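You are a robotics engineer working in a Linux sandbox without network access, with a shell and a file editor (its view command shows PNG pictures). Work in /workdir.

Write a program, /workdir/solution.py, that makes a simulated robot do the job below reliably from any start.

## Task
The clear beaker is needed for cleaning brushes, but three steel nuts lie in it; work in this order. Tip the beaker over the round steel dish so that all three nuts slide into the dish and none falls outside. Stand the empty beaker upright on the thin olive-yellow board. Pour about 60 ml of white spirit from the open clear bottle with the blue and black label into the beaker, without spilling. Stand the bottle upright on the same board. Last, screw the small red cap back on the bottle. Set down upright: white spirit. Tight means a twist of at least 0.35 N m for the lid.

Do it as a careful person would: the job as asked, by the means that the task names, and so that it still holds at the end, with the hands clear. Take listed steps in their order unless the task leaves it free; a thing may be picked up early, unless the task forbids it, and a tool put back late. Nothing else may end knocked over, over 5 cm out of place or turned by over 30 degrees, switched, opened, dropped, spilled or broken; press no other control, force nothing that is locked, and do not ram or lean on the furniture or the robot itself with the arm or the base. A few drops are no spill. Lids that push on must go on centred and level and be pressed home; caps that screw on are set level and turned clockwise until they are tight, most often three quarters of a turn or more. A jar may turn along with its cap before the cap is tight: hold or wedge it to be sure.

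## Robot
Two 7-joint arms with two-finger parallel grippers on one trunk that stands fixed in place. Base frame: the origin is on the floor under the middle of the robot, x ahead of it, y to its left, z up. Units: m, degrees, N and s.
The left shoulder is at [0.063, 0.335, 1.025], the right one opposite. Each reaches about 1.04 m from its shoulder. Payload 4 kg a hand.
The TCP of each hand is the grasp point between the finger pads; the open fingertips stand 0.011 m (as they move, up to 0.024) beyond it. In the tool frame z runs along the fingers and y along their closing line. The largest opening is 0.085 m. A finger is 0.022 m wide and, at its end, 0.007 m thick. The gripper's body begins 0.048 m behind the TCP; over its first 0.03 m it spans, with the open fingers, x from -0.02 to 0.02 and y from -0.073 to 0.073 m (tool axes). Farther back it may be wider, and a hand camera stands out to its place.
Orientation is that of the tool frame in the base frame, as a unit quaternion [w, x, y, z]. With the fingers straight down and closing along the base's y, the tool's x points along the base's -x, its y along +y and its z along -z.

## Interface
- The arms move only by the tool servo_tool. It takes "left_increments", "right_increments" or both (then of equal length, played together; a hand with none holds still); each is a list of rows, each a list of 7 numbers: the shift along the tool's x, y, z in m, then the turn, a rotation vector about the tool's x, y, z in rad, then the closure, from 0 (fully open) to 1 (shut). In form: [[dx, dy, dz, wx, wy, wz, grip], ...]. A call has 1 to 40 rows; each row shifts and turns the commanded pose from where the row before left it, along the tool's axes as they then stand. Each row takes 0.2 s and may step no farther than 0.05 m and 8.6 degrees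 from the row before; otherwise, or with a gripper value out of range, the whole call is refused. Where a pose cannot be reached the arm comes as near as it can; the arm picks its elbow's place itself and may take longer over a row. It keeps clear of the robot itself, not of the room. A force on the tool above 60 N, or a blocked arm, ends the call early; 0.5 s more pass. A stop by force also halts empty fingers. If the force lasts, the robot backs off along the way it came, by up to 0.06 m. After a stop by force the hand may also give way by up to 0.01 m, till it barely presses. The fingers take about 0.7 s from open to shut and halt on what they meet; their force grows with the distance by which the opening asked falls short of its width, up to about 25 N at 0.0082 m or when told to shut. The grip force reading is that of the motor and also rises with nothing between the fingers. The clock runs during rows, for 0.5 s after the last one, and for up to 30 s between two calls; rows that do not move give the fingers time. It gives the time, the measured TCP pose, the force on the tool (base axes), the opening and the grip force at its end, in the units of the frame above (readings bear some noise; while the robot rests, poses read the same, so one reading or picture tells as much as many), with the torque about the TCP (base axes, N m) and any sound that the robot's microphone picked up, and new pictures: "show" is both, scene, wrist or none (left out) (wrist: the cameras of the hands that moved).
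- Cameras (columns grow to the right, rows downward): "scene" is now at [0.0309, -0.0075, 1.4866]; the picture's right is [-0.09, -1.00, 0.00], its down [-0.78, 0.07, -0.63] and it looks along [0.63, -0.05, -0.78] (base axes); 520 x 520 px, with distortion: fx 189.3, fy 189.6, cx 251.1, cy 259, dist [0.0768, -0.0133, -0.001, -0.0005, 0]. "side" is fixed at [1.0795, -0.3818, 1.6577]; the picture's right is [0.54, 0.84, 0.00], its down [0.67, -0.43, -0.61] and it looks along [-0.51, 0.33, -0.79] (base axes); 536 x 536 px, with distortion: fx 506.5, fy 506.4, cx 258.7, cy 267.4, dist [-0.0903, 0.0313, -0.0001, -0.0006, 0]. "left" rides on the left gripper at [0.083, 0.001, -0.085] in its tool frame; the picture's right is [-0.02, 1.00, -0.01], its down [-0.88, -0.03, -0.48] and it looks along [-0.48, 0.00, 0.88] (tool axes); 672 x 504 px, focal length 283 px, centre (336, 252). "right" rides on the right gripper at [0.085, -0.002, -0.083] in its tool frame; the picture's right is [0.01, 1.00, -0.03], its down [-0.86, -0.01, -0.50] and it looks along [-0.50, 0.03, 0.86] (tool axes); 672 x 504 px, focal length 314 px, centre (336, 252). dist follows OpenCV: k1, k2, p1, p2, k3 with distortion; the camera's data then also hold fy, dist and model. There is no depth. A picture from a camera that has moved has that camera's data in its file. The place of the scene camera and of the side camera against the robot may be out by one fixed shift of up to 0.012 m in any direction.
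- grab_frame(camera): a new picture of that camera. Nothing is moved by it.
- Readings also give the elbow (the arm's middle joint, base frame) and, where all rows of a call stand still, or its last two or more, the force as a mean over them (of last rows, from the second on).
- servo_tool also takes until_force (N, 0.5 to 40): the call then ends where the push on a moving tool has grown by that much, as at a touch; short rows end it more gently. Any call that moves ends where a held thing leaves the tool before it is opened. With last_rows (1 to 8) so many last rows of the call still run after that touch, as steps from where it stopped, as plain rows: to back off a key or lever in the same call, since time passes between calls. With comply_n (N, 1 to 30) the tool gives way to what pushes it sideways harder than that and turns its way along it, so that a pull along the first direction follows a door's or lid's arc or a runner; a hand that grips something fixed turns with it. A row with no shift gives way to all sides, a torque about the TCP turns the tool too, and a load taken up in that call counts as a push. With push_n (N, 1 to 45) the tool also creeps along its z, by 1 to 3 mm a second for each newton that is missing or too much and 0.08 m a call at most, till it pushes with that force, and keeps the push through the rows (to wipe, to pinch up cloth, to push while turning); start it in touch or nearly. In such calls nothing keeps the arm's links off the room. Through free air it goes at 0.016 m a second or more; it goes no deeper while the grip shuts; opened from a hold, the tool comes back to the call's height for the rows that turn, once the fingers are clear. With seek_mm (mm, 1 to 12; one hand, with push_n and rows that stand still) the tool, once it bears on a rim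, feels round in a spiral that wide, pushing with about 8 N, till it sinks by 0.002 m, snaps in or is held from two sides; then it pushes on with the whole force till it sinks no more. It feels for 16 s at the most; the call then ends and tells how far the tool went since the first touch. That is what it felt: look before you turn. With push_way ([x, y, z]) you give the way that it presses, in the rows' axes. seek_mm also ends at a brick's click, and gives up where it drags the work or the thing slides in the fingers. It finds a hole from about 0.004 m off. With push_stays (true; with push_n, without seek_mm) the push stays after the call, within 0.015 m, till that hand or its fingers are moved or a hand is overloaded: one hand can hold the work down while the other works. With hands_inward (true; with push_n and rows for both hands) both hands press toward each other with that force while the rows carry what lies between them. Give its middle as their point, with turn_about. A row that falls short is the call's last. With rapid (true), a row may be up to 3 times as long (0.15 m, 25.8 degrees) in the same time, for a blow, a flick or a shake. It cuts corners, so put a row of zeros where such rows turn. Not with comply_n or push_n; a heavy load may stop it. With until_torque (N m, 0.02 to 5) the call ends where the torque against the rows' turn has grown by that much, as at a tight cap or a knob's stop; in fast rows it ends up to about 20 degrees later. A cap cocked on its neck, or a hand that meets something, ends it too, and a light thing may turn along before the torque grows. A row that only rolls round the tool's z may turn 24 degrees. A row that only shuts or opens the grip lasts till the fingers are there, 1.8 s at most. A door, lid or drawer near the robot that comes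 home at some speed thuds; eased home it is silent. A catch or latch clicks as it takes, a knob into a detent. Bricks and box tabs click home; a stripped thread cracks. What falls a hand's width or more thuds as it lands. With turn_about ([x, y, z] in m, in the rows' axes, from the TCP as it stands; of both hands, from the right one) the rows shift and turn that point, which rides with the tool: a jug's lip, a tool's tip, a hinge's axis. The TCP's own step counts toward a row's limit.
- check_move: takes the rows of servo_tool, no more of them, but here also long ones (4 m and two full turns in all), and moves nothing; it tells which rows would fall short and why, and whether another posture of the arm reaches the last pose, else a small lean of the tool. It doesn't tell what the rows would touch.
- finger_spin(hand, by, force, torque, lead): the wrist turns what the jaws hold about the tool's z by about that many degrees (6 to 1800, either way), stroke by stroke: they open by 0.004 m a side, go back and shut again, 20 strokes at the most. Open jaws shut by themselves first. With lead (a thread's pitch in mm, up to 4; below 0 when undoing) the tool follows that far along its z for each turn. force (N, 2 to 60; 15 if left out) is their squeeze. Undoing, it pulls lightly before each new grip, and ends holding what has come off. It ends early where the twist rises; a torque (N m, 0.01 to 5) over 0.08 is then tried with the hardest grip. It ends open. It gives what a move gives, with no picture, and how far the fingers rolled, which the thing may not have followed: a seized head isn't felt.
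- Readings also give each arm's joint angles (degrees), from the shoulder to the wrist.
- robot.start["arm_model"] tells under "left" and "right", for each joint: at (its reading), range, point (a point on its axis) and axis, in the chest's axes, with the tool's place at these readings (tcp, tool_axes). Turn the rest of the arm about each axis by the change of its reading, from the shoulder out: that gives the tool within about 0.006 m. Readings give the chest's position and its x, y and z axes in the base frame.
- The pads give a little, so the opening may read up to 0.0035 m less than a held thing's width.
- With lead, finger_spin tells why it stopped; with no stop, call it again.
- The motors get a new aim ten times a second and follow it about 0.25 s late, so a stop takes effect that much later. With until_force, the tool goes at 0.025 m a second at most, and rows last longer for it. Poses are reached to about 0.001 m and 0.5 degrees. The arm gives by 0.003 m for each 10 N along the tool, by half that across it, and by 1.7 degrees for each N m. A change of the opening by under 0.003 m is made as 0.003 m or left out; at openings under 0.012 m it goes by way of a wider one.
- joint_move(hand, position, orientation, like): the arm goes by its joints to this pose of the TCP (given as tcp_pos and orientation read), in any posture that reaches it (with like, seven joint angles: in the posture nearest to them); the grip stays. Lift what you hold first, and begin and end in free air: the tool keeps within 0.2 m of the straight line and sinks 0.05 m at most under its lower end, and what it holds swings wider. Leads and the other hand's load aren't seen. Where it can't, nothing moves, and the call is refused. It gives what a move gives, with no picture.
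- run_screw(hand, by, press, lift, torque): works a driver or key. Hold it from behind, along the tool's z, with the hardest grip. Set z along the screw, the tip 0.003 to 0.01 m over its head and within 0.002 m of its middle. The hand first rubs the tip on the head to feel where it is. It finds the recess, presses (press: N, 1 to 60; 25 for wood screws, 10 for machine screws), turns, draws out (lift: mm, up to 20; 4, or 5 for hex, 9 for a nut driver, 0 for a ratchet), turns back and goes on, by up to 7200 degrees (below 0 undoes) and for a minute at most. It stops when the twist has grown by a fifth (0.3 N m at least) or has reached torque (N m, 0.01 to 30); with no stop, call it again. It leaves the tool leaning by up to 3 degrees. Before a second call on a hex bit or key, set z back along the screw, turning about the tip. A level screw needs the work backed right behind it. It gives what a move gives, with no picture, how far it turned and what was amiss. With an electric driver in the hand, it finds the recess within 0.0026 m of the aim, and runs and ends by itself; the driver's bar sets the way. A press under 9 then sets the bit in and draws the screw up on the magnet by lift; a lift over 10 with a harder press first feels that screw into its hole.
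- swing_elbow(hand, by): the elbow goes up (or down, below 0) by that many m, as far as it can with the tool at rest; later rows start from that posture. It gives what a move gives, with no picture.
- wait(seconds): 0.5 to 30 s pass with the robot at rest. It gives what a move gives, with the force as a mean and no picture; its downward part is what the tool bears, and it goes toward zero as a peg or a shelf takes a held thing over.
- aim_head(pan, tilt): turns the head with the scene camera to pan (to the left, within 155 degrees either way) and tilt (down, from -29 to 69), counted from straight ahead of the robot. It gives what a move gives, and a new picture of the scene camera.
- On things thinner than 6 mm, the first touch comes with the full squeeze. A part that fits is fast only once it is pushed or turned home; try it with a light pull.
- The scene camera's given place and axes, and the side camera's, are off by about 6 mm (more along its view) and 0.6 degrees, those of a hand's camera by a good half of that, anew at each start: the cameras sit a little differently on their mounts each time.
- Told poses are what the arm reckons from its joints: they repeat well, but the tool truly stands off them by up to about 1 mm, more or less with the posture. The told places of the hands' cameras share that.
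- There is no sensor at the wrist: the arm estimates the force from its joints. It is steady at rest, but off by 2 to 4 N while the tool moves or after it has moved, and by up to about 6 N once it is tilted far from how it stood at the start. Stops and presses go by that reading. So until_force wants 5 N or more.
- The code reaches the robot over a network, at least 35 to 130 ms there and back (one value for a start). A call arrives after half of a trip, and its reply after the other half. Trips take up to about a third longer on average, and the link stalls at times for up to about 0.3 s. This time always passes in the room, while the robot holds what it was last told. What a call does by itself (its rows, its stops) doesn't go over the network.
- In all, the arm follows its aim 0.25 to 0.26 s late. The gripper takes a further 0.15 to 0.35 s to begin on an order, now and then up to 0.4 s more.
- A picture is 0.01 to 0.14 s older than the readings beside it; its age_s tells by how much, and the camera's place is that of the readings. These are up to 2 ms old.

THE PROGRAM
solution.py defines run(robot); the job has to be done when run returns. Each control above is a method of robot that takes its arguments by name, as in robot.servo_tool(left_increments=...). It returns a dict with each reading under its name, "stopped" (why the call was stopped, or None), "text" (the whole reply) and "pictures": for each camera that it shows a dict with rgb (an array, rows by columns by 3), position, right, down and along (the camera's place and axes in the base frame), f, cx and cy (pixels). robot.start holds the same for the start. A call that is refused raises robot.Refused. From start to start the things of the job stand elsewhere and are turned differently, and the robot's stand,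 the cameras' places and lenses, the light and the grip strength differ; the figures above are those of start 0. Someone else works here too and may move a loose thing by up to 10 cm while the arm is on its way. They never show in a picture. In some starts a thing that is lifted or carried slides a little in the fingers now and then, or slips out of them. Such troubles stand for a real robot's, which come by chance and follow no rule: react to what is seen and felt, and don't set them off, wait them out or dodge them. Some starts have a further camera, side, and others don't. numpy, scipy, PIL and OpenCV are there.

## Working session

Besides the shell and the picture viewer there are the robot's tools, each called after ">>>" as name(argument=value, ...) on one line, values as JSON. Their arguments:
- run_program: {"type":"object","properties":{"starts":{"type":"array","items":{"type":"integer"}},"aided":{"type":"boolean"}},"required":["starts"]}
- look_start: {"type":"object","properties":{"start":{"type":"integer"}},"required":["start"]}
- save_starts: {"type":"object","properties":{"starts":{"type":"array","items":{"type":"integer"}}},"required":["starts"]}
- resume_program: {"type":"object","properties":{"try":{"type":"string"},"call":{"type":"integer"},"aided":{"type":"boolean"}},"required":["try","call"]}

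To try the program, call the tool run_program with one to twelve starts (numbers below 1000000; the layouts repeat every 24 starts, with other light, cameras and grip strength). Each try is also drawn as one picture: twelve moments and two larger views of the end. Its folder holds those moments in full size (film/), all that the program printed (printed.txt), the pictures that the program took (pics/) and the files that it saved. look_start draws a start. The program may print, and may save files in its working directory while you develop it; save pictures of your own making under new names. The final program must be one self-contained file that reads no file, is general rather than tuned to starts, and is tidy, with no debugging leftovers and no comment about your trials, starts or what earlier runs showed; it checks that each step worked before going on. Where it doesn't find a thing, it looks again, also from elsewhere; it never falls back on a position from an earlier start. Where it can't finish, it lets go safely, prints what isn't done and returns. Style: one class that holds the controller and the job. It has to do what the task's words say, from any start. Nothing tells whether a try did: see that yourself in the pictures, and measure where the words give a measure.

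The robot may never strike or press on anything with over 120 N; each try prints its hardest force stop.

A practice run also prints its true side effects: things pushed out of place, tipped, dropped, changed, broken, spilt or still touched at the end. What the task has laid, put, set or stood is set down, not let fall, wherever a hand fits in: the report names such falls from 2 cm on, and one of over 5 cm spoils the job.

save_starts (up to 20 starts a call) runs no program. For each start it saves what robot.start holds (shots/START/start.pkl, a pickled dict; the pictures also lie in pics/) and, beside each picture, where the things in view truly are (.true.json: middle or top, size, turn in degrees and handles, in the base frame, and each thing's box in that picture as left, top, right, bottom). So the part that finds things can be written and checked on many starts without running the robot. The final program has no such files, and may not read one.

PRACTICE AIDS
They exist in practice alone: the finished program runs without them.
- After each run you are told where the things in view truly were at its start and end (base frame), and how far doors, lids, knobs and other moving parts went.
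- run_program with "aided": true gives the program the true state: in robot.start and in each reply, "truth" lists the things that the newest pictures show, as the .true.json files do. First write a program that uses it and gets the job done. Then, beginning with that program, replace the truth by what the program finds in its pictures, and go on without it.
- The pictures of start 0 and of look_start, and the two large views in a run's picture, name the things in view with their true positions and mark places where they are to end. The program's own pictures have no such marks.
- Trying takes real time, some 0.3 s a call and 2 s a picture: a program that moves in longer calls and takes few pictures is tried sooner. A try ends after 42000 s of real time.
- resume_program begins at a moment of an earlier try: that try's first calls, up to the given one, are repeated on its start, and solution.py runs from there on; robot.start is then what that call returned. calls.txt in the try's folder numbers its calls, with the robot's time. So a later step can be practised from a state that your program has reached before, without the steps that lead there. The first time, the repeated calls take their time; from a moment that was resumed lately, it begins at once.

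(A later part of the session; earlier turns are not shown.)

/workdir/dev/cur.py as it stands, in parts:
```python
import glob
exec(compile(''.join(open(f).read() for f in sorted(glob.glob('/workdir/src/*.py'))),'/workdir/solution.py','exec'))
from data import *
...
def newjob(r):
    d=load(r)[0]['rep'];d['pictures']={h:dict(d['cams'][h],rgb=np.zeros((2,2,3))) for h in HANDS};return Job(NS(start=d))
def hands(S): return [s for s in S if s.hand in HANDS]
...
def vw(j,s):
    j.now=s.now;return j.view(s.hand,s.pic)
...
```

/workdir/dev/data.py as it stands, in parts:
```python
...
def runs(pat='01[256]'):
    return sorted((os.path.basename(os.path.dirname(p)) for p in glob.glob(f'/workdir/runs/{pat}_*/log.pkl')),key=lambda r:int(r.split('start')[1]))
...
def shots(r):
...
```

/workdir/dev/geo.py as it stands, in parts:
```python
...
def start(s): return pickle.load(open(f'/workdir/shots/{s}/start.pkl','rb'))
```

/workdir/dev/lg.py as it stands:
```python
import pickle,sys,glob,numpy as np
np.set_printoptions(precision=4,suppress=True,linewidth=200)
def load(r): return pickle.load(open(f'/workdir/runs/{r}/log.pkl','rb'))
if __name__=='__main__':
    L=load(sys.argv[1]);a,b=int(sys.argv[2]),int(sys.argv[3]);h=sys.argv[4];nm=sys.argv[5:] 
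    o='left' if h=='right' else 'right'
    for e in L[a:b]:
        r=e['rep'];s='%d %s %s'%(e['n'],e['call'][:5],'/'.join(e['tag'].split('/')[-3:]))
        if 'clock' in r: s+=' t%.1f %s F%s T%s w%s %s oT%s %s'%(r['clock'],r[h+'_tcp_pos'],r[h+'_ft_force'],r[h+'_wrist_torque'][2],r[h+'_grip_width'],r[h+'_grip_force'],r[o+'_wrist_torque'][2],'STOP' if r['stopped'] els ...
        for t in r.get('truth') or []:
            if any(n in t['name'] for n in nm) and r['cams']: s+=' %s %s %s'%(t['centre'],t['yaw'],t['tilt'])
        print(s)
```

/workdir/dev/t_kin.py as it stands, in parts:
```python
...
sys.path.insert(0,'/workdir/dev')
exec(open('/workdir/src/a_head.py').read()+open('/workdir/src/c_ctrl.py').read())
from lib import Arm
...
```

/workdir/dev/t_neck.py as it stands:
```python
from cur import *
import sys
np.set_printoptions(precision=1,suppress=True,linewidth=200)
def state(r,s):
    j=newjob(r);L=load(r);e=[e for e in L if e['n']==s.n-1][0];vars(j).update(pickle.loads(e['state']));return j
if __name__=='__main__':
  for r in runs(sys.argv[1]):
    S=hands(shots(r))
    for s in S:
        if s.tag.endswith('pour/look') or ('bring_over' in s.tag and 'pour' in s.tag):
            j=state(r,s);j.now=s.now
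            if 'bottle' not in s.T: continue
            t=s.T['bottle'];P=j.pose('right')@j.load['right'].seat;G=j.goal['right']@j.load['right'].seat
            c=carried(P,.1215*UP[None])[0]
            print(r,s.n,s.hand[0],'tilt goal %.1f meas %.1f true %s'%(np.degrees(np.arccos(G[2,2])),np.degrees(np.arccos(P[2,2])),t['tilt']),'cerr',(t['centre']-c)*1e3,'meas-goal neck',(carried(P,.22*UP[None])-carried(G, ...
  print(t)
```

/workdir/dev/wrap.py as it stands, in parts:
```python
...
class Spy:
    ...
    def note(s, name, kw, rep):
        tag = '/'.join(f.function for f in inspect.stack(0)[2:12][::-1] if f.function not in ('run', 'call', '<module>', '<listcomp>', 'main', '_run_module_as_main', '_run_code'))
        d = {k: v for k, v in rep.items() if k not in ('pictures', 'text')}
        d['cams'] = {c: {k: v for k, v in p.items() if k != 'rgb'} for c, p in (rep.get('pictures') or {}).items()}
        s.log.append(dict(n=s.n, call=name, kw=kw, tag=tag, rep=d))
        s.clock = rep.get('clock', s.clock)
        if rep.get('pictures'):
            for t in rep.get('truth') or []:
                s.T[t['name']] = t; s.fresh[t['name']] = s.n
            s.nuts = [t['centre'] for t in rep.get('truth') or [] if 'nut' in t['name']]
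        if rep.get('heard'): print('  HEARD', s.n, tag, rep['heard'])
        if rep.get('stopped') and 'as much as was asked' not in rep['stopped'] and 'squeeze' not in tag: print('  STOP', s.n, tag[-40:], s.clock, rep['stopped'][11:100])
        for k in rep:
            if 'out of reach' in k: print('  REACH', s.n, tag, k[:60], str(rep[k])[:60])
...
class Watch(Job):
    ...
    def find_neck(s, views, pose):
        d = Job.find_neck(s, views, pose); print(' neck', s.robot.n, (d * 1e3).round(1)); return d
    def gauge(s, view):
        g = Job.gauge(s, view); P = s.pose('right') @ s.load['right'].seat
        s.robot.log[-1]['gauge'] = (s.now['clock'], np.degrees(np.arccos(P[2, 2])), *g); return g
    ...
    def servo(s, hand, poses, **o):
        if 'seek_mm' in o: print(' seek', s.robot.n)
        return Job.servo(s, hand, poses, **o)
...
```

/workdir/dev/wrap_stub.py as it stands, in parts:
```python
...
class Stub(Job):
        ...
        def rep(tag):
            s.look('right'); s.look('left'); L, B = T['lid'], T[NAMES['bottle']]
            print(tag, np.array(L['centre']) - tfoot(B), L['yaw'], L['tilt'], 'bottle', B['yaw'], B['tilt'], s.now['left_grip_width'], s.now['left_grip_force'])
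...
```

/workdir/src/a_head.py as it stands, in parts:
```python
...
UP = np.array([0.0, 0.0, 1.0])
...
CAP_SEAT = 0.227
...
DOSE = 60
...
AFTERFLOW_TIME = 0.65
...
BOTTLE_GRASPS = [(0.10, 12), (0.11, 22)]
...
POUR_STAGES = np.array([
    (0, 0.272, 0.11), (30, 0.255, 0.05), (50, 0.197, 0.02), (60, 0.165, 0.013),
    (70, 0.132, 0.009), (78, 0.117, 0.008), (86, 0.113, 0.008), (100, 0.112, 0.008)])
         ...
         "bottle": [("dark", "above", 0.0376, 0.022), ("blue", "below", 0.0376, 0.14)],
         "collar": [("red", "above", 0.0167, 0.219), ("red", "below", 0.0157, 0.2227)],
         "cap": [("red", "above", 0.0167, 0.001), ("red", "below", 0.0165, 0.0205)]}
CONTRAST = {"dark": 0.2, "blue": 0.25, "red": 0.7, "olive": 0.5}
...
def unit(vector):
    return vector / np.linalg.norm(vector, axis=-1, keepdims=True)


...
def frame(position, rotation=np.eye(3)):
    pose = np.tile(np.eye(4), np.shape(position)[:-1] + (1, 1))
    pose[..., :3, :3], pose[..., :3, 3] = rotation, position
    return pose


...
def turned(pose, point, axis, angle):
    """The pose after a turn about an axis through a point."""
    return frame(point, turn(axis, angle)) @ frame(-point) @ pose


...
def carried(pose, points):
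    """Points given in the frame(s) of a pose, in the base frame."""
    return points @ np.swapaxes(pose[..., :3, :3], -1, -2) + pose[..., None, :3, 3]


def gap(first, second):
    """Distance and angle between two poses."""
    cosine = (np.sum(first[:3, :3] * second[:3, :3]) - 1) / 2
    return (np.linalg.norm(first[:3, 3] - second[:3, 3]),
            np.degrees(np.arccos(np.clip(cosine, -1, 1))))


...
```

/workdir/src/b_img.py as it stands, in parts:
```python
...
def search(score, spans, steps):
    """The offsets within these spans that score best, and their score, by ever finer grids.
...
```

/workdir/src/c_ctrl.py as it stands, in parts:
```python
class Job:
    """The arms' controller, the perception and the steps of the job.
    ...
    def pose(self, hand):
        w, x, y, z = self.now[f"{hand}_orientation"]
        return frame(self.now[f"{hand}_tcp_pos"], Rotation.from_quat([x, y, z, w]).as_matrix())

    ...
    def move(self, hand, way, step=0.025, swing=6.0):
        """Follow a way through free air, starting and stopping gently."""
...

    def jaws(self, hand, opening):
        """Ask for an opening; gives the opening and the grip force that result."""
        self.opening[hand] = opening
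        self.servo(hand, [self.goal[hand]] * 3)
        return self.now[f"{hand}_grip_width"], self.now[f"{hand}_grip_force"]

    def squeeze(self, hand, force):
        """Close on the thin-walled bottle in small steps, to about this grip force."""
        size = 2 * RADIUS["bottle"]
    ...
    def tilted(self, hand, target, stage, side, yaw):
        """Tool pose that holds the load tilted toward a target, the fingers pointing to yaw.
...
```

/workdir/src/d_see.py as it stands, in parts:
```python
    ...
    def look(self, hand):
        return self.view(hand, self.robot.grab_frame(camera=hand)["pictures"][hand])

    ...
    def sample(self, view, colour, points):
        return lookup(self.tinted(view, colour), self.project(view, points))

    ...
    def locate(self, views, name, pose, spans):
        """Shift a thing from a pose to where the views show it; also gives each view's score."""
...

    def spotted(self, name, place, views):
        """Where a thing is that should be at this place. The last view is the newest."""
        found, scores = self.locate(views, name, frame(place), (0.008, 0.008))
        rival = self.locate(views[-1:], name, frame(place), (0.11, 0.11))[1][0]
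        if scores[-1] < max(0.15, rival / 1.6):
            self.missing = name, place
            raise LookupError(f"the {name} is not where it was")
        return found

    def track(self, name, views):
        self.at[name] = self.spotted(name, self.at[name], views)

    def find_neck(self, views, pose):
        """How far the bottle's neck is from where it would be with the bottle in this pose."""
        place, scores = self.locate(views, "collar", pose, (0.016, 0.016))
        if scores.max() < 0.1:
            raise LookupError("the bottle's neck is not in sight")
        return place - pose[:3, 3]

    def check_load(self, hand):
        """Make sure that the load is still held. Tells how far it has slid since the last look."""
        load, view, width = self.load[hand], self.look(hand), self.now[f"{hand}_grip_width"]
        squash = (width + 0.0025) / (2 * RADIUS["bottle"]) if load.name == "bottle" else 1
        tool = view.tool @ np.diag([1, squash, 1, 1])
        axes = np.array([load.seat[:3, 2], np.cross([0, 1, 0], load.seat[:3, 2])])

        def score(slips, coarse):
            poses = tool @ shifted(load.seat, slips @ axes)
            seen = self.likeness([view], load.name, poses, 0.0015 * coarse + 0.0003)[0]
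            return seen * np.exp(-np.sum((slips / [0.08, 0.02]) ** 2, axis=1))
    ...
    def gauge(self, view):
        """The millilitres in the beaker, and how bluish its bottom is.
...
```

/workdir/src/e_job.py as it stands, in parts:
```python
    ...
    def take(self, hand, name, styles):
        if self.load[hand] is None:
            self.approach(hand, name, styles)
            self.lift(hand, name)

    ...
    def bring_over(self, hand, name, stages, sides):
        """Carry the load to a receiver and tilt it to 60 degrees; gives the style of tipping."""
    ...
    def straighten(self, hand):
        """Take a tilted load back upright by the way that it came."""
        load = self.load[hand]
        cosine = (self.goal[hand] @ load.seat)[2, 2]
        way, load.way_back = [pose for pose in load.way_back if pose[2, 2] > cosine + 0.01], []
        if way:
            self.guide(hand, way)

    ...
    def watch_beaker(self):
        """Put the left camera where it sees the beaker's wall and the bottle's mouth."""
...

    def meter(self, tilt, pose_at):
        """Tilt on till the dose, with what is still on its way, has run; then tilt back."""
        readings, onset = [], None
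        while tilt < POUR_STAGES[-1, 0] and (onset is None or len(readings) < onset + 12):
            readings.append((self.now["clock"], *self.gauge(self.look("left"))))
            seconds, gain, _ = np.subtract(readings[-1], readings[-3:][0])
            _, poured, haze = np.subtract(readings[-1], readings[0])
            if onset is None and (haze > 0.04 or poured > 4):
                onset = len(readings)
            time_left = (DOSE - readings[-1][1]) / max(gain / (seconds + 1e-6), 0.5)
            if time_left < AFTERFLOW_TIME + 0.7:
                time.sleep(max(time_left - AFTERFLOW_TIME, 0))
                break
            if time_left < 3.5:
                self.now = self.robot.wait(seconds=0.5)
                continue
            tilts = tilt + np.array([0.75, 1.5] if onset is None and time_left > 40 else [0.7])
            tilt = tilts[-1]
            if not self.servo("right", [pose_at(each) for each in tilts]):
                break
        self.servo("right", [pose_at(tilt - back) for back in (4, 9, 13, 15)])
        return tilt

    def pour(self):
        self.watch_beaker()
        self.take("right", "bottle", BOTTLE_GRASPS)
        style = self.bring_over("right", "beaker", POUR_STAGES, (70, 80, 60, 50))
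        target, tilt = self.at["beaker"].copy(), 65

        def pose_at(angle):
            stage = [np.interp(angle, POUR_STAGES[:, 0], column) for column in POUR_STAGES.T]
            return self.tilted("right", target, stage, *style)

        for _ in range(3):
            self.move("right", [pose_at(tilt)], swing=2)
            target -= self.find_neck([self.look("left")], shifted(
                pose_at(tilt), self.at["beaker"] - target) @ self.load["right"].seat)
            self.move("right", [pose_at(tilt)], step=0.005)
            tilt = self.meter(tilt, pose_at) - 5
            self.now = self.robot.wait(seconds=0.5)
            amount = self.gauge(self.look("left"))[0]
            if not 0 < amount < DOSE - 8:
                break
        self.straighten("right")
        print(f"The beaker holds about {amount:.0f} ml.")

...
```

View /tmp/a.png

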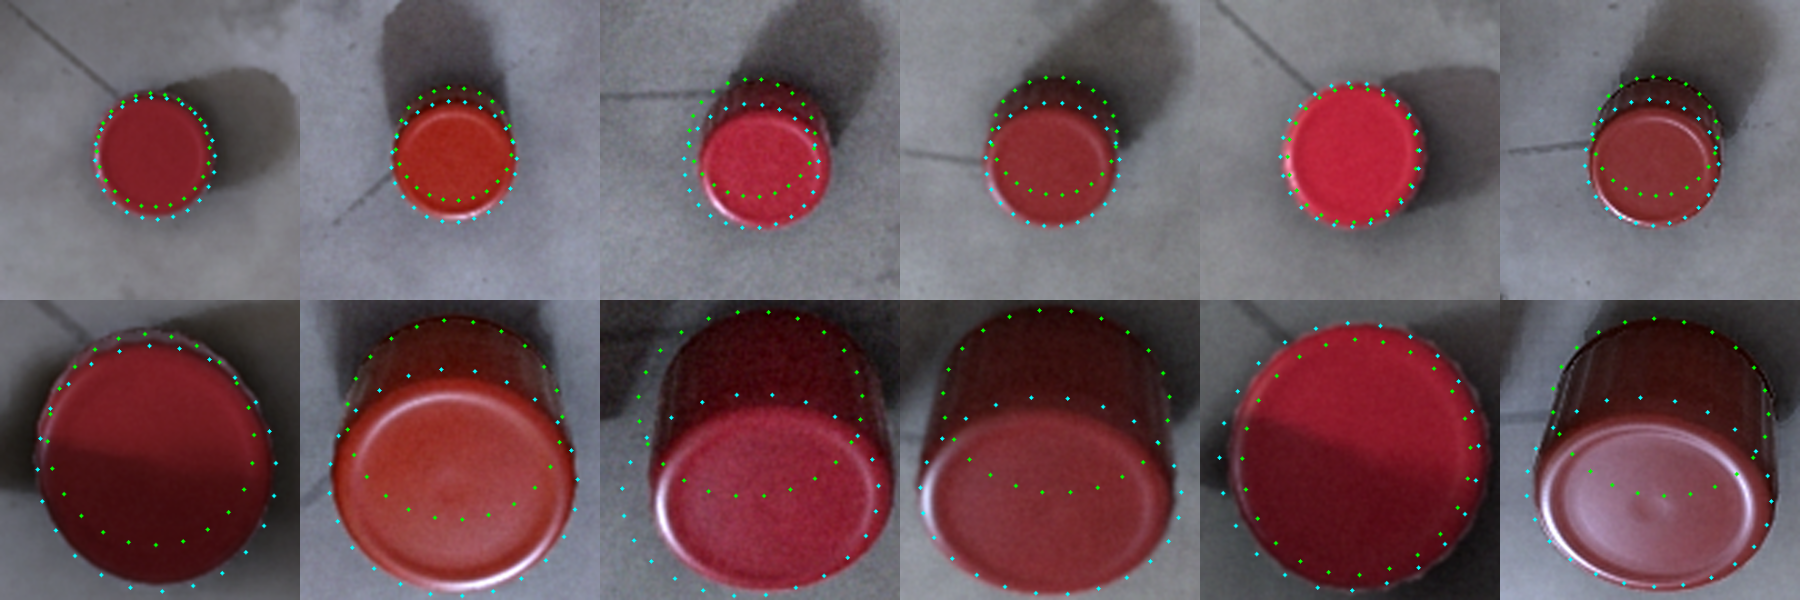

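```bash
cd /workdir && python3 - <<'E'
def sub(p,*pairs):
    p='/workdir/src/'+p;s=open(p).read()
    for a,b in pairs:
        assert s.count(a)==1,(p,a,s.count(a))
        s=s.replace(a,b)
    open(p,'w').write(s)
open('dev/ed.py','w').write('''def sub(p,*pairs):
    p='/workdir/'+(p if '/' in p else 'src/'+p);s=open(p).read()
    for a,b in pairs:
        assert s.count(a)==1,(p,a,s.count(a))
        s=s.replace(a,b)
    open(p,'w').write(s)
def method(p,name,text):
    import re
    p='/workdir/src/'+p;s=open(p).read()
    m=re.search(r'^    def %s\\(.*?(?=^    def |^    @|^    # ---|^def |\\Z)'%name,s,re.S|re.M)
    tail=m.group(0)[len(m.group(0).rstrip()):]
    open(p,'w').write(s[:m.start()]+(text.strip('\\n')+tail if text else '')+s[m.end():])
''')
import sys;sys.path.insert(0,'dev')
from ed import *
sub('a_head.py',('''"collar": [("red", "above", 0.0167, 0.219), ("red", "below", 0.0157, 0.2227)]''','''"neck": [("red", "on", 0.0154, 0.2212), ("dark", "on", 0.0125, 0.2425)]'''),('0.0165, 0.0205','0.016, 0.0205'))
method('c_ctrl.py','jaws','''
    def jaws(self, hand, opening):
        """Ask for an opening; gives the opening and the grip force once they have settled."""
        self.opening[hand] = opening
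        for _ in range(2):
            self.servo(hand, [self.goal[hand]] * 2)
        return self.now[f"{hand}_grip_width"], self.now[f"{hand}_grip_force"]
''')
method('d_see.py','spotted','''
    def spotted(self, name, place, views):
        """Where a thing is that should be at this place. The last view is the newest."""
        found, scores = self.locate(views, name, frame(place), (0.008, 0.008))
        rival = self.locate(views[-1:], name, frame(place), (0.11, 0.11))[1][0]
        in_view = np.isfinite(self.sample(views[-1], "dark", found + self.outline[name][-1][2]))
        if scores[-1] < max(0.15, in_view.mean() * rival / 1.6):
            self.missing = name, place
            raise LookupError(f"the {name} is not where it was")
        return found if len(views) > 1 or np.linalg.norm(found - place) > 0.005 else place
''')
method('d_see.py','find_neck','''
    def find_neck(self, views, pose):
        """How far the bottle's neck is from where it would be with the bottle in this pose."""
        place, scores = self.locate(views, "neck", pose, (0.016, 0.016))
        if scores.max() < 0.06:
            raise LookupError("the bottle's neck is not in sight")
        return place - pose[:3, 3]

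    def follow_neck(self, view):
        """Note how far the tilted bottle has turned between the finger pads."""
        load, tool = self.load["right"], self.pose("right")
        sweep = np.cross([0, 1, 0], carried(load.seat, CAP_SEAT * UP)[0])
        drift = self.find_neck([view], tool @ load.seat) @ tool[:3, :3] @ unit(sweep)
        if abs(drift) > 0.005:
            angle = np.degrees(drift / np.linalg.norm(sweep))
            load.seat = turned(load.seat, np.zeros(3), [0, 1, 0], angle)
''')
method('e_job.py','meter','''
    def meter(self, tilt, pose_at):
        """Tilt on till the dose, with what is still on its way, has run; then tilt back."""
        readings, onset = [], None
        while tilt < POUR_STAGES[-1, 0] and (onset is None or len(readings) < onset + 12):
            view = self.look("left")
            readings.append((self.now["clock"], *self.gauge(view)))
            seconds, gain, _ = np.subtract(readings[-1], readings[-3:][0])
            _, poured, haze = np.subtract(readings[-1], readings[0])
            if onset is None and (haze > 0.04 or poured > 4):
                onset = len(readings)
            time_left = (DOSE - readings[-1][1]) / max(gain / (seconds + 1e-6), 0.5)
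            if time_left < AFTERFLOW_TIME + 0.7:
                time.sleep(max(time_left - AFTERFLOW_TIME, 0))
                break
            if time_left < 3.5:
                self.now = self.robot.wait(seconds=0.5)
                continue
            if onset is None:
                self.follow_neck(view)
            tilts = tilt + np.array([0.75, 1.5] if onset is None and time_left > 40 else [0.7])
            tilt = tilts[-1]
            if not self.servo("right", [pose_at(each) for each in tilts]):
                break
        self.servo("right", [pose_at(tilt - back) for back in (4, 9, 13, 15)])
        return tilt
''')
method('e_job.py','pour','''
    def pour(self):
        self.watch_beaker()
        self.take("right", "bottle", BOTTLE_GRASPS)
        style, tilt = self.bring_over("right", "beaker", POUR_STAGES, (70, 80, 60, 50)), 65

        def pose_at(angle):
            stage = [np.interp(angle, POUR_STAGES[:, 0], column) for column in POUR_STAGES.T]
            return self.tilted("right", self.at["beaker"], stage, *style)

        for _ in range(3):
            self.follow_neck(self.look("left"))
            self.move("right", [pose_at(tilt)], step=0.008, swing=2)
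            tilt = self.meter(tilt, pose_at) - 5
            self.now = self.robot.wait(seconds=0.5)
            amount = self.gauge(self.look("left"))[0]
            if not 0 < amount < DOSE - 8:
                break
        self.straighten("right")
        print(f"The beaker holds about {amount:.0f} ml.")
''')
sub('dev/wrap.py',("d = Job.find_neck(s, views, pose); print(' neck', s.robot.n, (d * 1e3).round(1)); return d","d = Job.find_neck(s, views, pose)\n        if np.linalg.norm(d) > .006: print(' neck', s.robot.n, (d * 1e3).round())\n        return d"),
 ("and 'squeeze' not in tag:","and 'it sank' not in rep['stopped'] and 'squeeze' not in tag:"))
E
dev/build.sh dev/wrap.py; cd dev; python3 - <<'E'
from t_neck import *
for r in runs('017'):
    S=hands(shots(r))
    s=[s for s in S if s.tag.endswith('pour/look')][0];j=state(r,s);j.outline.update(newjob(r).outline);v=vw(j,s)
    a=j.load['right'].seat.copy();t=time.time();j.follow_neck(v);t=time.time()-t;b=j.load['right'].seat.copy();j.follow_neck(v)
    P=j.pose('right')@b
    print(r,gap(a,b),gap(b,j.load['right'].seat),t,np.degrees(np.arccos(P[2,2])),s.T['bottle']['tilt'])
E
grep -i -h -o ".\{60\} ml.\{60\}" ../runs/00[78]*/*.txt | head -5
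```

```text
017_start3 (np.float64(0.0), np.float64(0.0)) (np.float64(0.0), np.float64(0.0)) 0.0293729305267334 65.00213451551964 65
017_start11 (np.float64(0.01655181066651635), np.float64(9.452410166861366)) (np.float64(0.0), np.float64(2.091309789151873e-06)) 0.02743363380432129 62.12474643106486 62
017_start13 (np.float64(0.0), np.float64(1.7075472925031877e-06)) (np.float64(0.0), np.float64(1.7075472925031877e-06)) 0.026864051818847656 64.8992559530075 65
017_start14 (np.float64(0.0), np.float64(1.2074182697257333e-06)) (np.float64(0.0), np.float64(1.2074182697257333e-06)) 0.028594255447387695 64.96060873615293 65
017_start21 (np.float64(0.0), np.float64(1.2074182697257333e-06)) (np.float64(0.0), np.float64(1.2074182697257333e-06)) 0.027652502059936523 64.7887843399072 65
017_start23 (np.float64(0.005903980652262023), np.float64(3.362858637314165)) (np.float64(0.0), np.float64(1.2074182697257333e-06)) 0.030137062072753906 63.978052612364394 64
```

>>> run_program(starts=[0,4,5,9,11,15,20,22], aided=true)

```text
start 0: the program ran to its end; ended at 290 s after 181 calls; force stops 0; side effects: none; picture: runs/018_start0/film.png
truly, at the start (base frame, m): lab beaker middle [0.609, -0.076, 0.808], turned 63.0 degrees; steel parts dish middle [0.711, 0.217, 0.781], turned -148.0 degrees; painted hardboard offcut middle [0.632, -0.186, 0.762], turned -103.0 degrees; white spirit bottle middle [0.775, -0.398, 0.882], turned 116.0 degrees; extractor switch middle [0.881, 0.041, 1.049], turned to -0.0 degrees (shut 0.0, open 50.0); lid middle [0.575, -0.393, 0.771], turned -141.0 degrees
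truly, at the end (base frame, m): lab beaker middle [0.7, -0.203, 0.812], turned 61.0 degrees; steel parts dish middle [0.711, 0.217, 0.781], turned -148.0 degrees; steel nut middle [0.692, 0.251, 0.778], turned 35.0 degrees; steel nut middle [0.666, 0.244, 0.783], turned -110.0 degrees; steel nut middle [0.677, 0.222, 0.778], turned -95.0 degrees; painted hardboard offcut middle [0.631, -0.187, 0.762], turned -103.0 degrees; white spirit bottle middle [0.564, -0.175, 0.886], turned 75.0 degrees; lid middle [0.564, -0.175, 1.0], turned 19.0 degrees
truly, parts that move: extractor switch turns from 0 (shut) to 50 (open) degrees: -0 at the start, -0 to -0 on the way, -0 at the end; filter door turns from 0 (shut) to 110 (open) degrees: 0 at the start, 0 to 0 on the way, 0 at the end; dust drawer slides from 0 (shut) to 90 (open) mm: 0 at the start, 0 to 0 on the way, 0 at the end; extractor fan turns from 0 (shut) to 360 (open) degrees: 0 at the start, 0 to 0 on the way, 0 at the end; table crank turns from 0 (shut) to 8000 (open) degrees: -0 at the start, -0 to -0 on the way, -0 at the end
The beaker holds about 69 ml.
The job is done.
calls 181 clock 290.0 real 4845

start 4: the program ran to its end; ended at 316 s after 196 calls; force stops 0; side effects: none; picture: runs/018_start4/film.png
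truly, at the start (base frame, m): lab beaker middle [0.658, 0.092, 0.804], turned -172.0 degrees; steel parts dish middle [0.817, 0.53, 0.777], turned 116.0 degrees; painted hardboard offcut middle [0.693, -0.092, 0.758], turned -14.0 degrees; white spirit bottle middle [0.816, -0.323, 0.878], turned 4.0 degrees
truly, at the end (base frame, m): lab beaker middle [0.71, -0.026, 0.807], turned -169.0 degrees; steel parts dish middle [0.817, 0.53, 0.777], turned 116.0 degrees; steel nut middle [0.794, 0.487, 0.774], turned 142.0 degrees; steel nut middle [0.841, 0.485, 0.774], turned -173.0 degrees; steel nut middle [0.827, 0.479, 0.778], turned -88.0 degrees; painted hardboard offcut middle [0.693, -0.092, 0.758], turned -14.0 degrees; white spirit bottle middle [0.68, -0.159, 0.881], turned 5.0 degrees; lid middle [0.68, -0.159, 0.995], turned 1.0 degrees
truly, parts that move: extractor switch turns from 0 (shut) to 50 (open) degrees: -0 at the start, -0 to -0 on the way, -0 at the end; filter door turns from 0 (shut) to 110 (open) degrees: 0 at the start, 0 to 0 on the way, 0 at the end; dust drawer slides from 0 (shut) to 90 (open) mm: 0 at the start, 0 to 0 on the way, 0 at the end; extractor fan turns from 0 (shut) to 360 (open) degrees: 0 at the start, 0 to 0 on the way, 0 at the end; table crank turns from 0 (shut) to 8000 (open) degrees: -0 at the start, -0 to -0 on the way, -0 at the end; table vice screw turns from -634 (shut) to 2336 (open) degrees: 0 at the start, 0 to 0 on the way, 0 at the end; drill table slides from 0 (shut) to 200 (open) mm: -0 at the start, -0 to -0 on the way, -0 at the end; table vice jaw slides from -7 (shut) to 26 (open) mm: 0 at the start, 0 to 0 on the way, 0 at the end
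The beaker holds about 54 ml.
 seek 166
The job is done.
calls 196 clock 316.1 real 2342

start 5: the program ran to its end; ended at 305 s after 188 calls; force stops 0; side effects: none; picture: runs/018_start5/film.png
truly, at the start (base frame, m): lab beaker middle [0.82, 0.118, 0.799], turned 94.0 degrees; steel parts dish middle [0.84, 0.434, 0.772], turned -129.0 degrees; painted hardboard offcut middle [0.659, -0.123, 0.753], turned 145.0 degrees; white spirit bottle middle [0.799, -0.333, 0.873], turned 50.0 degrees
truly, at the end (base frame, m): lab beaker middle [0.695, -0.071, 0.803], turned 88.0 degrees; steel parts dish middle [0.84, 0.433, 0.772], turned -129.0 degrees; steel nut middle [0.827, 0.397, 0.774], turned 103.0 degrees; steel nut middle [0.842, 0.399, 0.77], turned -75.0 degrees; steel nut middle [0.803, 0.402, 0.774], turned -28.0 degrees; painted hardboard offcut middle [0.659, -0.123, 0.753], turned 145.0 degrees; white spirit bottle middle [0.619, -0.178, 0.877], turned 32.0 degrees; lid middle [0.619, -0.178, 0.991], turned 80.0 degrees
truly, parts that move: extractor switch turns from 0 (shut) to 50 (open) degrees: -0 at the start, -0 to -0 on the way, -0 at the end; filter door turns from 0 (shut) to 110 (open) degrees: 0 at the start, 0 to 0 on the way, 0 at the end; dust drawer slides from 0 (shut) to 90 (open) mm: 0 at the start, 0 to 0 on the way, 0 at the end; table crank turns from 0 (shut) to 8000 (open) degrees: -0 at the start, -0 to -0 on the way, -0 at the end; table vice screw turns from -634 (shut) to 2336 (open) degrees: 0 at the start, 0 to 0 on the way, 0 at the end; drill table slides from 0 (shut) to 200 (open) mm: -0 at the start, -0 to -0 on the way, -0 at the end; extractor fan turns from 0 (shut) to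 360 (open) degrees: 0 at the start, 0 to 0 on the way, 0 at the end
The beaker holds about 69 ml.
The job is done.
calls 188 clock 305.1 real 4920

start 9: the program ran to its end; ended at 351 s after 240 calls; force stops 0; side effects: none; picture: runs/018_start9/film.png
truly, at the start (base frame, m): lab beaker middle [0.611, 0.084, 0.802], turned -43.0 degrees; steel parts dish middle [0.738, 0.358, 0.775], turned 90.0 degrees; painted hardboard offcut middle [0.74, -0.139, 0.756], turned -136.0 degrees; white spirit bottle middle [0.784, -0.374, 0.876], turned 142.0 degrees
truly, at the end (base frame, m): lab beaker middle [0.784, -0.187, 0.806], turned -22.0 degrees; steel parts dish middle [0.738, 0.358, 0.775], turned 90.0 degrees; painted hardboard offcut middle [0.74, -0.139, 0.756], turned -136.0 degrees; white spirit bottle middle [0.696, -0.094, 0.88], turned 160.0 degrees; lid middle [0.609, -0.36, 0.765], turned -92.0 degrees; extractor switch middle [0.903, 0.081, 1.043], turned to -0.0 degrees (shut 0.0, open 50.0); extractor plug middle [0.954, -0.332, 0.869], turned -93.0 degrees; drill plug middle [0.966, -0.113, 0.869], turned -93.0 degrees; extractor fan middle [0.984, 0.015, 0.954], turned to 0.0 degrees (shut 0.0, open 360.0); filter door middle [0.926, 0.198, 0.956], turned to 0.0 degrees (shut 0.0, open 110.0); extractor cord middle [0.999, -0.265, 0.766]; dust drawer middle [0.964, 0.189, 0.826], slid to 0.0 (shut 0.0, open 0.09)
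truly, parts that move: extractor switch turns from 0 (shut) to 50 (open) degrees: -0 at the start, -0 to -0 on the way, -0 at the end; filter door turns from 0 (shut) to 110 (open) degrees: 0 at the start, 0 to 0 on the way, 0 at the end; dust drawer slides from 0 (shut) to 90 (open) mm: 0 at the start, 0 to 0 on the way, 0 at the end; extractor fan turns from 0 (shut) to 360 (open) degrees: 0 at the start, 0 to 0 on the way, 0 at the end; table crank turns from 0 (shut) to 8000 (open) degrees: -0 at the start, -0 to -0 on the way, -0 at the end
 neck 78 [ 2. -6.  0.]
 neck 98 [ 0. -6.  0.]
The beaker holds about 56 ml.
  REACH 150 attempt/cap_bottle/seat_cap/move/servo/servo right hand out of reach, approached as far as the arm can row 3 (row 3: joint 4 at its end (1 is at the shoulder); sho
Could not screw the cap on: the right arm cannot reach far enough
  REACH 167 attempt/cap_bottle/seat_cap/move/servo/servo right hand out of reach, approached as far as the arm can row 3 (row 3: joint 4 at its end (1 is at the shoulder); sho
Could not screw the cap on: the right arm cannot reach far enough
  REACH 184 attempt/cap_bottle/seat_cap/move/servo/servo right hand out of reach, approached as far as the arm can row 3 (row 3: joint 4 at its end (1 is at the shoulder); sho
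Could not screw the cap on: the right arm cannot reach far enough
  REACH 201 attempt/cap_bottle/seat_cap/move/servo/servo right hand out of reach, approached as far as the arm can row 3 (row 3: joint 4 at its end (1 is at the shoulder); sho
Could not screw the cap on: the right arm cannot reach far enough
  REACH 218 attempt/cap_bottle/seat_cap/move/servo/servo right hand out of reach, approached as far as the arm can row 3 (row 3: joint 4 at its end (1 is at the shoulder); sho
Could not screw the cap on: the right arm cannot reach far enough
Not done: screw the cap on; check the result
calls 240 clock 351.3 real 5493

start 11: the program ran to its end; ended at 319 s after 187 calls; force stops 0; side effects: none; picture: runs/018_start11/film.png
truly, at the start (base frame, m): lab beaker middle [0.714, 0.087, 0.81], turned 21.0 degrees; steel parts dish middle [0.772, 0.34, 0.784], turned -151.0 degrees; painted hardboard offcut middle [0.726, -0.127, 0.764], turned 64.0 degrees; white spirit bottle middle [0.785, -0.368, 0.884], turned -21.0 degrees
truly, at the end (base frame, m): lab beaker middle [0.786, -0.157, 0.814], turned 11.0 degrees; steel parts dish middle [0.772, 0.34, 0.784], turned -151.0 degrees; steel nut middle [0.82, 0.322, 0.785], turned 117.0 degrees; steel nut middle [0.746, 0.376, 0.78], turned 66.0 degrees; painted hardboard offcut middle [0.726, -0.127, 0.764], turned 65.0 degrees; white spirit bottle middle [0.664, -0.097, 0.888], turned -29.0 degrees; lid middle [0.664, -0.097, 1.002], turned 82.0 degrees
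truly, parts that move: extractor switch turns from 0 (shut) to 50 (open) degrees: -0 at the start, -0 to -0 on the way, -0 at the end; filter door turns from 0 (shut) to 110 (open) degrees: 0 at the start, 0 to 0 on the way, 0 at the end; dust drawer slides from 0 (shut) to 90 (open) mm: 0 at the start, 0 to 0 on the way, 0 at the end; extractor fan turns from 0 (shut) to 360 (open) degrees: 0 at the start, 0 to 0 on the way, 0 at the end; table crank turns from 0 (shut) to 8000 (open) degrees: -0 at the start, -0 to -0 on the way, -0 at the end
 neck 85 [ 4. -4. -1.]
The beaker holds about 53 ml.
The job is done.
calls 187 clock 318.5 real 5157

start 15: the program ran to its end; ended at 330 s after 198 calls; force stops 0; side effects: none; picture: runs/018_start15/film.png
truly, at the start (base frame, m): lab beaker middle [0.705, 0.111, 0.81], turned -150.0 degrees; steel parts dish middle [0.86, 0.419, 0.783], turned 153.0 degrees; painted hardboard offcut middle [0.765, -0.162, 0.764], turned 164.0 degrees; white spirit bottle middle [0.717, -0.386, 0.884], turned -98.0 degrees
truly, at the end (base frame, m): lab beaker middle [0.787, -0.101, 0.814], turned -165.0 degrees; steel parts dish middle [0.86, 0.419, 0.783], turned 153.0 degrees; steel nut middle [0.891, 0.393, 0.784], turned 22.0 degrees; steel nut middle [0.847, 0.371, 0.789], turned 24.0 degrees; steel nut middle [0.848, 0.376, 0.781], turned 120.0 degrees; painted hardboard offcut middle [0.765, -0.162, 0.764], turned 164.0 degrees; white spirit bottle middle [0.745, -0.226, 0.888], turned -157.0 degrees; lid middle [0.745, -0.226, 1.002], turned -72.0 degrees
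truly, parts that move: extractor switch turns from 0 (shut) to 50 (open) degrees: -0 at the start, -0 to -0 on the way, -0 at the end; filter door turns from 0 (shut) to 110 (open) degrees: 0 at the start, 0 to 0 on the way, 0 at the end; dust drawer slides from 0 (shut) to 90 (open) mm: 0 at the start, 0 to 0 on the way, 0 at the end; extractor fan turns from 0 (shut) to 360 (open) degrees: 0 at the start, 0 to 0 on the way, 0 at the end; table crank turns from 0 (shut) to 8000 (open) degrees: -0 at the start, -0 to -0 on the way, -0 at the end; table vice screw turns from -634 (shut) to 2336 (open) degrees: 0 at the start, 0 to 0 on the way, 0 at the end; drill table slides from 0 (shut) to 200 (open) mm: -0 at the start, -0 to -0 on the way, -0 at the end
  SLID beaker 26 6 err [ 2.  1. -1.]
 neck 91 [ 3. -6.  0.]
The beaker holds about 67 ml.
 seek 162
The job is done.
calls 198 clock 330.2 real 3512

start 20: the program ran to its end; ended at 321 s after 215 calls; force stops 0; side effects: none; picture: runs/018_start20/film.png
truly, at the start (base frame, m): lab beaker middle [0.715, 0.092, 0.798], turned -109.0 degrees; steel parts dish middle [0.646, 0.333, 0.772], turned -3.0 degrees; painted hardboard offcut middle [0.68, -0.113, 0.753], turned 107.0 degrees; white spirit bottle middle [0.745, -0.354, 0.872], turned 88.0 degrees
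truly, at the end (base frame, m): lab beaker middle [0.747, -0.093, 0.802], turned -116.0 degrees; steel parts dish middle [0.646, 0.333, 0.772], turned -3.0 degrees; steel nut middle [0.607, 0.367, 0.769], turned 109.0 degrees; steel nut middle [0.599, 0.334, 0.769], turned 69.0 degrees; steel nut middle [0.632, 0.329, 0.769], turned 40.0 degrees; painted hardboard offcut middle [0.68, -0.113, 0.753], turned 107.0 degrees; white spirit bottle middle [0.62, -0.131, 0.876], turned 82.0 degrees; lid middle [0.62, -0.131, 0.99], turned 112.0 degrees
truly, parts that move: extractor switch turns from 0 (shut) to 50 (open) degrees: -0 at the start, -0 to -0 on the way, -0 at the end; filter door turns from 0 (shut) to 110 (open) degrees: 0 at the start, 0 to 0 on the way, 0 at the end; extractor fan turns from 0 (shut) to 360 (open) degrees: 0 at the start, 0 to 0 on the way, 0 at the end; dust drawer slides from 0 (shut) to 90 (open) mm: 0 at the start, 0 to 0 on the way, 0 at the end; table crank turns from 0 (shut) to 8000 (open) degrees: -0 at the start, -0 to -0 on the way, -0 at the end
  SLID bottle 72 5 err [ 3. -1. -5.]
  SLID bottle 76 5 err [ 1. -1. -0.]
 neck 79 [-6.  6. -1.]
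 neck 81 [ 6. -1. -3.]
The beaker holds about 59 ml.
  SLID bottle 152 5 err [ 2. -1. -1.]
The job is done.
calls 215 clock 320.8 real 4105

start 22: the program ran to its end; ended at 980 s after 520 calls; force stops 0; side effects: none; picture: runs/018_start22/film.png
truly, at the start (base frame, m): lab beaker middle [0.626, 0.195, 0.81], turned -105.0 degrees; steel parts dish middle [0.597, 0.477, 0.784], turned -100.0 degrees; painted hardboard offcut middle [0.761, 0.006, 0.765], turned 163.0 degrees; white spirit bottle middle [0.869, -0.203, 0.884], turned -144.0 degrees
truly, at the end (base frame, m): lab beaker middle [0.781, 0.071, 0.814], turned -82.0 degrees; steel parts dish middle [0.597, 0.477, 0.784], turned -100.0 degrees; steel nut middle [0.554, 0.483, 0.78], turned 96.0 degrees; painted hardboard offcut middle [0.761, 0.004, 0.765], turned 163.0 degrees; white spirit bottle middle [0.748, -0.057, 0.888], turned -124.0 degrees; lid middle [0.624, -0.274, 0.774], turned 3.0 degrees; drill plug middle [0.977, 0.086, 0.878], turned -84.0 degrees; extractor plug middle [1.002, -0.133, 0.878], turned -84.0 degrees; extractor switch middle [0.882, 0.266, 1.052], turned to -0.0 degrees (shut 0.0, open 50.0); extractor cord middle [1.035, -0.059, 0.775]
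truly, parts that move: extractor switch turns from 0 (shut) to 50 (open) degrees: -0 at the start, -0 to -0 on the way, -0 at the end; filter door turns from 0 (shut) to 110 (open) degrees: 0 at the start, 0 to 0 on the way, 0 at the end; dust drawer slides from 0 (shut) to 90 (open) mm: 0 at the start, 0 to 0 on the way, 0 at the end; table crank turns from 0 (shut) to 8000 (open) degrees: -0 at the start, -0 to -0 on the way, -0 at the end; extractor fan turns from 0 (shut) to 360 (open) degrees: 0 at the start, 0 to 0 on the way, 0 at the end
 neck 101 [-6.  2. -1.]
 neck 141 [-6.  2. -1.]
The beaker holds about 61 ml.
  HEARD 187 attempt/cap_bottle/seat_cap/travel/move/servo/servo thud
  STOP 187 _bottle/seat_cap/travel/move/servo/servo 245.2 row 7 (right hand): the held thing left the tool; the commanded pose is now the measured 
Could not screw the cap on: stopped in row 7 (right hand): the held thing left the tool; the commanded pose is now the measured one
  OFF cap 223 [ 1. -0.  0.] 180
  OFF cap 225 [0. 0. 3.] 180
  OFF cap 227 [0. 0. 5.] 180
  SLID cap 234 4 err [-1.  1. -3.]
 seek 240
 seek 249
 seek 258
 seek 267
Could not screw the cap on: the cap does not go on the neck
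  OFF cap 299 [-1. -2.  4.] 180
  OFF cap 301 [ 0. -1.  6.] 180
  OFF cap 303 [ 0. -1.  5.] 180
 seek 316
 seek 325
 seek 334
 seek 343
  SLID cap 347 5 err [ 1.  1. -2.]
Could not screw the cap on: the cap does not go on the neck
  OFF cap 378 [-2.  2.  1.] 180
  OFF cap 380 [0. 0. 5.] 180
  OFF cap 382 [0. 0. 5.] 180
 seek 395
 seek 404
  SLID cap 407 4 err [-0.  1. -0.]
 seek 413
 seek 422
Could not screw the cap on: the cap does not go on the neck
  OFF cap 454 [-0.  0.  2.] 180
  OFF cap 456 [ 1. -1.  6.] 180
  OFF cap 458 [ 1. -0.  6.] 180
 seek 471
 seek 480
 seek 489
 seek 498
Could not screw the cap on: the cap does not go on the neck
Not done: screw the cap on; check the result
calls 520 clock 980.2 real 5764
```

```bash
cd /workdir/dev && python3 lg.py 018_start22 176 200 right lid | cut -c1-220; python3 -c "
from data import *
print([(s.n,s.hand[0]) for s in shots('018_start22') if 170<s.n<240])"; python3 lg.py 017_start11 106 116 right lid | cut -c1-220
```

```text
176 servo jaws/servo/servo t229.6 [0.4995, -0.3304, 1.1] F[0.0, 0.9, -0.3] T-0.02 w0.0848 0.0 oT0.06 
177 joint take_cap/travel/swing_to t234.7 [0.6713, -0.2233, 0.9015] F[-1.5, 0.2, 1.6] T-0.18 w0.0848 0.0 oT0.04 
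178 grab_ cap_bottle/take_cap/look [0.674, -0.218, 0.774] -75.0 0
179 servo move/servo/servo t236.6 [0.6705, -0.2228, 0.8215] F[-2.2, -0.4, -0.1] T-0.19 w0.0621 0.0 oT0.08 
180 grab_ cap_bottle/take_cap/look [0.674, -0.218, 0.774] -75.0 0
181 servo move/servo/servo t238.6 [0.6699, -0.2239, 0.7907] F[-1.6, -0.3, -0.1] T-0.03 w0.0621 0.0 oT0.11 
182 grab_ cap_bottle/take_cap/look [0.674, -0.218, 0.774] -75.0 0
183 servo jaws/servo/servo t240.4 [0.6698, -0.2241, 0.7907] F[-1.6, -0.3, 0.0] T-0.03 w0.034 40.6 oT0.12 
184 servo jaws/servo/servo t241.4 [0.6698, -0.2241, 0.7907] F[-1.6, -0.3, 0.0] T-0.04 w0.034 40.5 oT0.07 
185 servo move/servo/servo t243.2 [0.6697, -0.2234, 0.823] F[-0.6, -1.3, -1.6] T-0.1 w0.034 41.4 oT0.02 
186 grab_ check_load/check_load/look [0.674, -0.217, 0.806] -75.0 0
187 servo move/servo/servo t245.2 [0.67, -0.2237, 0.9683] F[1.8, 0.2, 0.7] T-0.03 w0.0 33.0 oT0.04 STOP
188 servo jaws/servo/servo t246.2 [0.67, -0.2236, 0.9683] F[0.8, 0.6, 0.8] T-0.12 w0.0 32.9 oT0.04 
189 servo jaws/servo/servo t247.1 [0.67, -0.2236, 0.9682] F[0.8, 0.6, 0.8] T-0.12 w0.0 32.9 oT0.04 
190 servo jaws/servo/servo t248.9 [0.6699, -0.2236, 0.9683] F[0.9, 0.7, 0.8] T-0.12 w0.0621 0.1 oT0.08 
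191 servo jaws/servo/servo t249.9 [0.6699, -0.2236, 0.9682] F[0.8, 0.6, 0.8] T-0.12 w0.0621 0.1 oT0.04 
192 servo move/servo/servo t251.6 [0.6701, -0.2235, 1.0289] F[-0.3, 0.5, -1.2] T-0.12 w0.0621 0.1 oT0.12 
193 servo jaws/servo/servo t253.0 [0.6701, -0.2235, 1.0288] F[-0.3, 0.4, -1.2] T-0.13 w0.0848 0.1 oT0.08 
194 servo jaws/servo/servo t254.0 [0.6701, -0.2235, 1.0287] F[-0.3, 0.5, -1.2] T-0.12 w0.0848 0.0 oT0.12 
195 servo jaws/servo/servo t255.3 [0.6701, -0.2235, 1.0287] F[-0.3, 0.4, -1.3] T-0.13 w0.0848 0.0 oT0.07 
196 servo jaws/servo/servo t256.3 [0.6701, -0.2235, 1.0287] F[-0.3, 0.5, -1.2] T-0.13 w0.0848 0.1 oT0.09 
197 servo move/servo/servo t259.5 [0.6701, -0.2235, 1.0286] F[-0.5, 0.4, -1.1] T-0.12 w0.0848 0.1 oT-0.06 
198 joint look_around/travel/swing_to t263.9 [0.4998, -0.3301, 1.0999] F[0.2, -0.8, -1.4] T0.16 w0.0848 0.0 oT-0.08 
199 joint look_around/travel/swing_to t267.9 [0.5, -0.3299, 1.0998] F[1.0, 0.5, -1.7] T0.0 w0.0848 0.0 oT0.06 
[(171, 'l'), (178, 'r'), (180, 'r'), (182, 'r'), (186, 'r'), (201, 'r'), (203, 'r'), (205, 'r'), (207, 'l'), (209, 'l'), (211, 'l'), (214, 'l'), (216, 'l'), (223, 'r'), (225, 'r'), (227, 'r'), (231, 'r'), (234, 'r'), (236, 'r'), (238, 'r')]
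106 grab_ cap_bottle/take_cap/look [0.596, -0.346, 0.774] -111.0 0
107 servo move/servo/servo t211.1 [0.5936, -0.3433, 0.7872] F[2.7, -0.3, 2.1] T0.11 w0.0624 0.1 oT-0.09 
108 grab_ cap_bottle/take_cap/look [0.596, -0.346, 0.774] -111.0 0
109 servo jaws/servo/servo t213.1 [0.5934, -0.3434, 0.7876] F[2.0, -0.6, 2.6] T0.11 w0.0343 26.7 oT-0.1 
110 servo move/servo/servo t215.0 [0.5935, -0.3433, 0.8202] F[1.3, 1.6, -1.1] T0.0 w0.0343 27.0 oT-0.1 
111 grab_ check_load/check_load/look [0.596, -0.346, 0.806] -111.0 0
112 servo move/servo/servo t217.9 [0.5932, -0.3432, 1.0206] F[2.3, 0.3, -1.1] T-0.06 w0.0343 27.8 oT-0.02 
113 joint seat_cap/travel/swing_to t224.8 [0.6804, -0.0969, 1.0762] F[-0.2, -1.1, -0.5] T-0.09 w0.0343 26.4 oT0.0 
114 grab_ check_load/check_load/look [0.681, -0.095, 1.066] 18.0 2
115 servo move/servo/servo t226.4 [0.7065, -0.1243, 1.0678] F[-0.2, 0.8, 1.2] T0.02 w0.0343 27.1 oT-0.01 
```

```bash
cd /workdir/dev && cat > t_g.py <<'E'
from data import *
for r in runs(sys.argv[1]):
    G=[(e['n'],*e['gauge']) for e in load(r) if 'gauge' in e]
    if not G: continue
    k=max(0,[i for i,g in enumerate(G) if g[4]-G[0][4]>.02 or g[3]>0 or i==len(G)-1][0]-2)
    print(r,'n',G[k][0],'-',G[-1][0],'haze0 %.2f'%G[0][4],' | '.join('%.1f %.1f %.0f %.0f'%(g[1]-G[k][1],g[2],g[3],100*(g[4]-G[0][4])) for g in G[k:]))
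E
python3 t_g.py 018
```

```text
018_start0 n 91 - 110 haze0 -0.49 0.0 74.1 0 0 | 1.0 75.3 0 2 | 2.1 77.1 0 4 | 3.1 78.6 0 14 | 4.0 79.1 0 16 | 4.8 80.0 0 22 | 5.6 80.7 0 29 | 6.5 81.4 0 29 | 7.3 81.9 63 29 | 9.8 67.3 69 28
018_start4 n 109 - 122 haze0 -0.46 0.0 81.5 0 -0 | 1.0 82.9 0 1 | 2.1 84.2 0 9 | 3.7 85.1 0 23 | 5.3 85.7 35 23 | 6.4 85.7 42 23 | 9.4 71.0 54 24
018_start5 n 101 - 118 haze0 -0.40 0.0 75.3 0 0 | 1.2 76.8 0 0 | 2.4 78.4 0 12 | 3.3 79.2 0 10 | 4.3 79.8 0 18 | 5.2 80.3 0 19 | 6.2 81.3 0 20 | 7.1 81.8 65 21 | 9.7 67.2 69 20
018_start9 n 96 - 111 haze0 -0.47 0.0 79.7 0 0 | 1.1 81.6 0 -0 | 2.2 82.8 0 8 | 3.1 83.6 0 8 | 4.0 84.2 0 15 | 4.9 85.1 0 17 | 5.8 85.8 37 19 | 8.9 71.0 56 19
018_start11 n 95 - 110 haze0 -0.26 0.0 78.4 0 0 | 1.3 80.0 0 -0 | 2.6 81.5 0 10 | 3.7 82.0 0 12 | 4.6 82.7 0 14 | 5.6 83.5 0 18 | 6.7 84.2 38 19 | 10.0 69.2 53 20
018_start15 n 101 - 120 haze0 -0.32 0.0 77.0 0 0 | 1.1 78.5 0 0 | 2.2 80.0 0 6 | 3.1 80.7 0 9 | 4.0 81.4 0 8 | 4.9 82.1 0 13 | 5.8 82.5 0 17 | 6.7 83.4 0 18 | 7.6 84.2 51 18 | 10.3 69.1 67 18
018_start20 n 97 - 146 haze0 -0.53 0.0 76.9 0 0 | 1.1 78.6 0 0 | 2.3 79.8 0 8 | 3.2 80.5 0 11 | 4.2 81.4 145 17 | 6.8 66.5 23 19 | 9.3 76.4 22 22 | 10.4 78.0 21 22 | 11.6 79.2 25 17 | 12.5 80.1 23 19 | 13.5 80.9 29 20 | 14.4 81.3 25 20 | 15.3 82.1 50 22 | 18.2 67.2 47 22 | 20.6 77.1 41 22 | 21.6 77.6 43 22 | 22.5 78.7 47 22 | 23.4 79.4 45 22 | 24.4 80.0 43 22 | 25.3 80.6 42 22 | 26.3 81.4 48 22 | 27.2 82.1 53 23 | 30.3 67.2 59 22
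018_start22 n 99 - 152 haze0 -0.54 0.0 80.0 0 0 | 1.1 81.4 0 0 | 2.2 82.7 0 11 | 3.0 83.6 56 14 | 5.5 68.6 27 16 | 7.8 78.8 0 11 | 8.9 80.0 0 16 | 9.7 80.9 19 14 | 10.6 81.6 0 15 | 11.6 82.3 23 15 | 12.4 82.7 28 17 | 13.5 82.7 24 20 | 14.4 83.6 0 20 | 15.2 84.4 33 21 | 16.0 84.9 35 24 | 19.0 70.0 40 25 | 21.4 79.8 40 24 | 22.4 81.4 41 24 | 23.3 82.3 41 24 | 24.1 82.7 42 24 | 25.0 83.7 45 24 | 26.0 84.3 51 24 | 27.1 84.3 50 25 | 28.0 85.1 57 25 | 31.1 70.1 61 25
```

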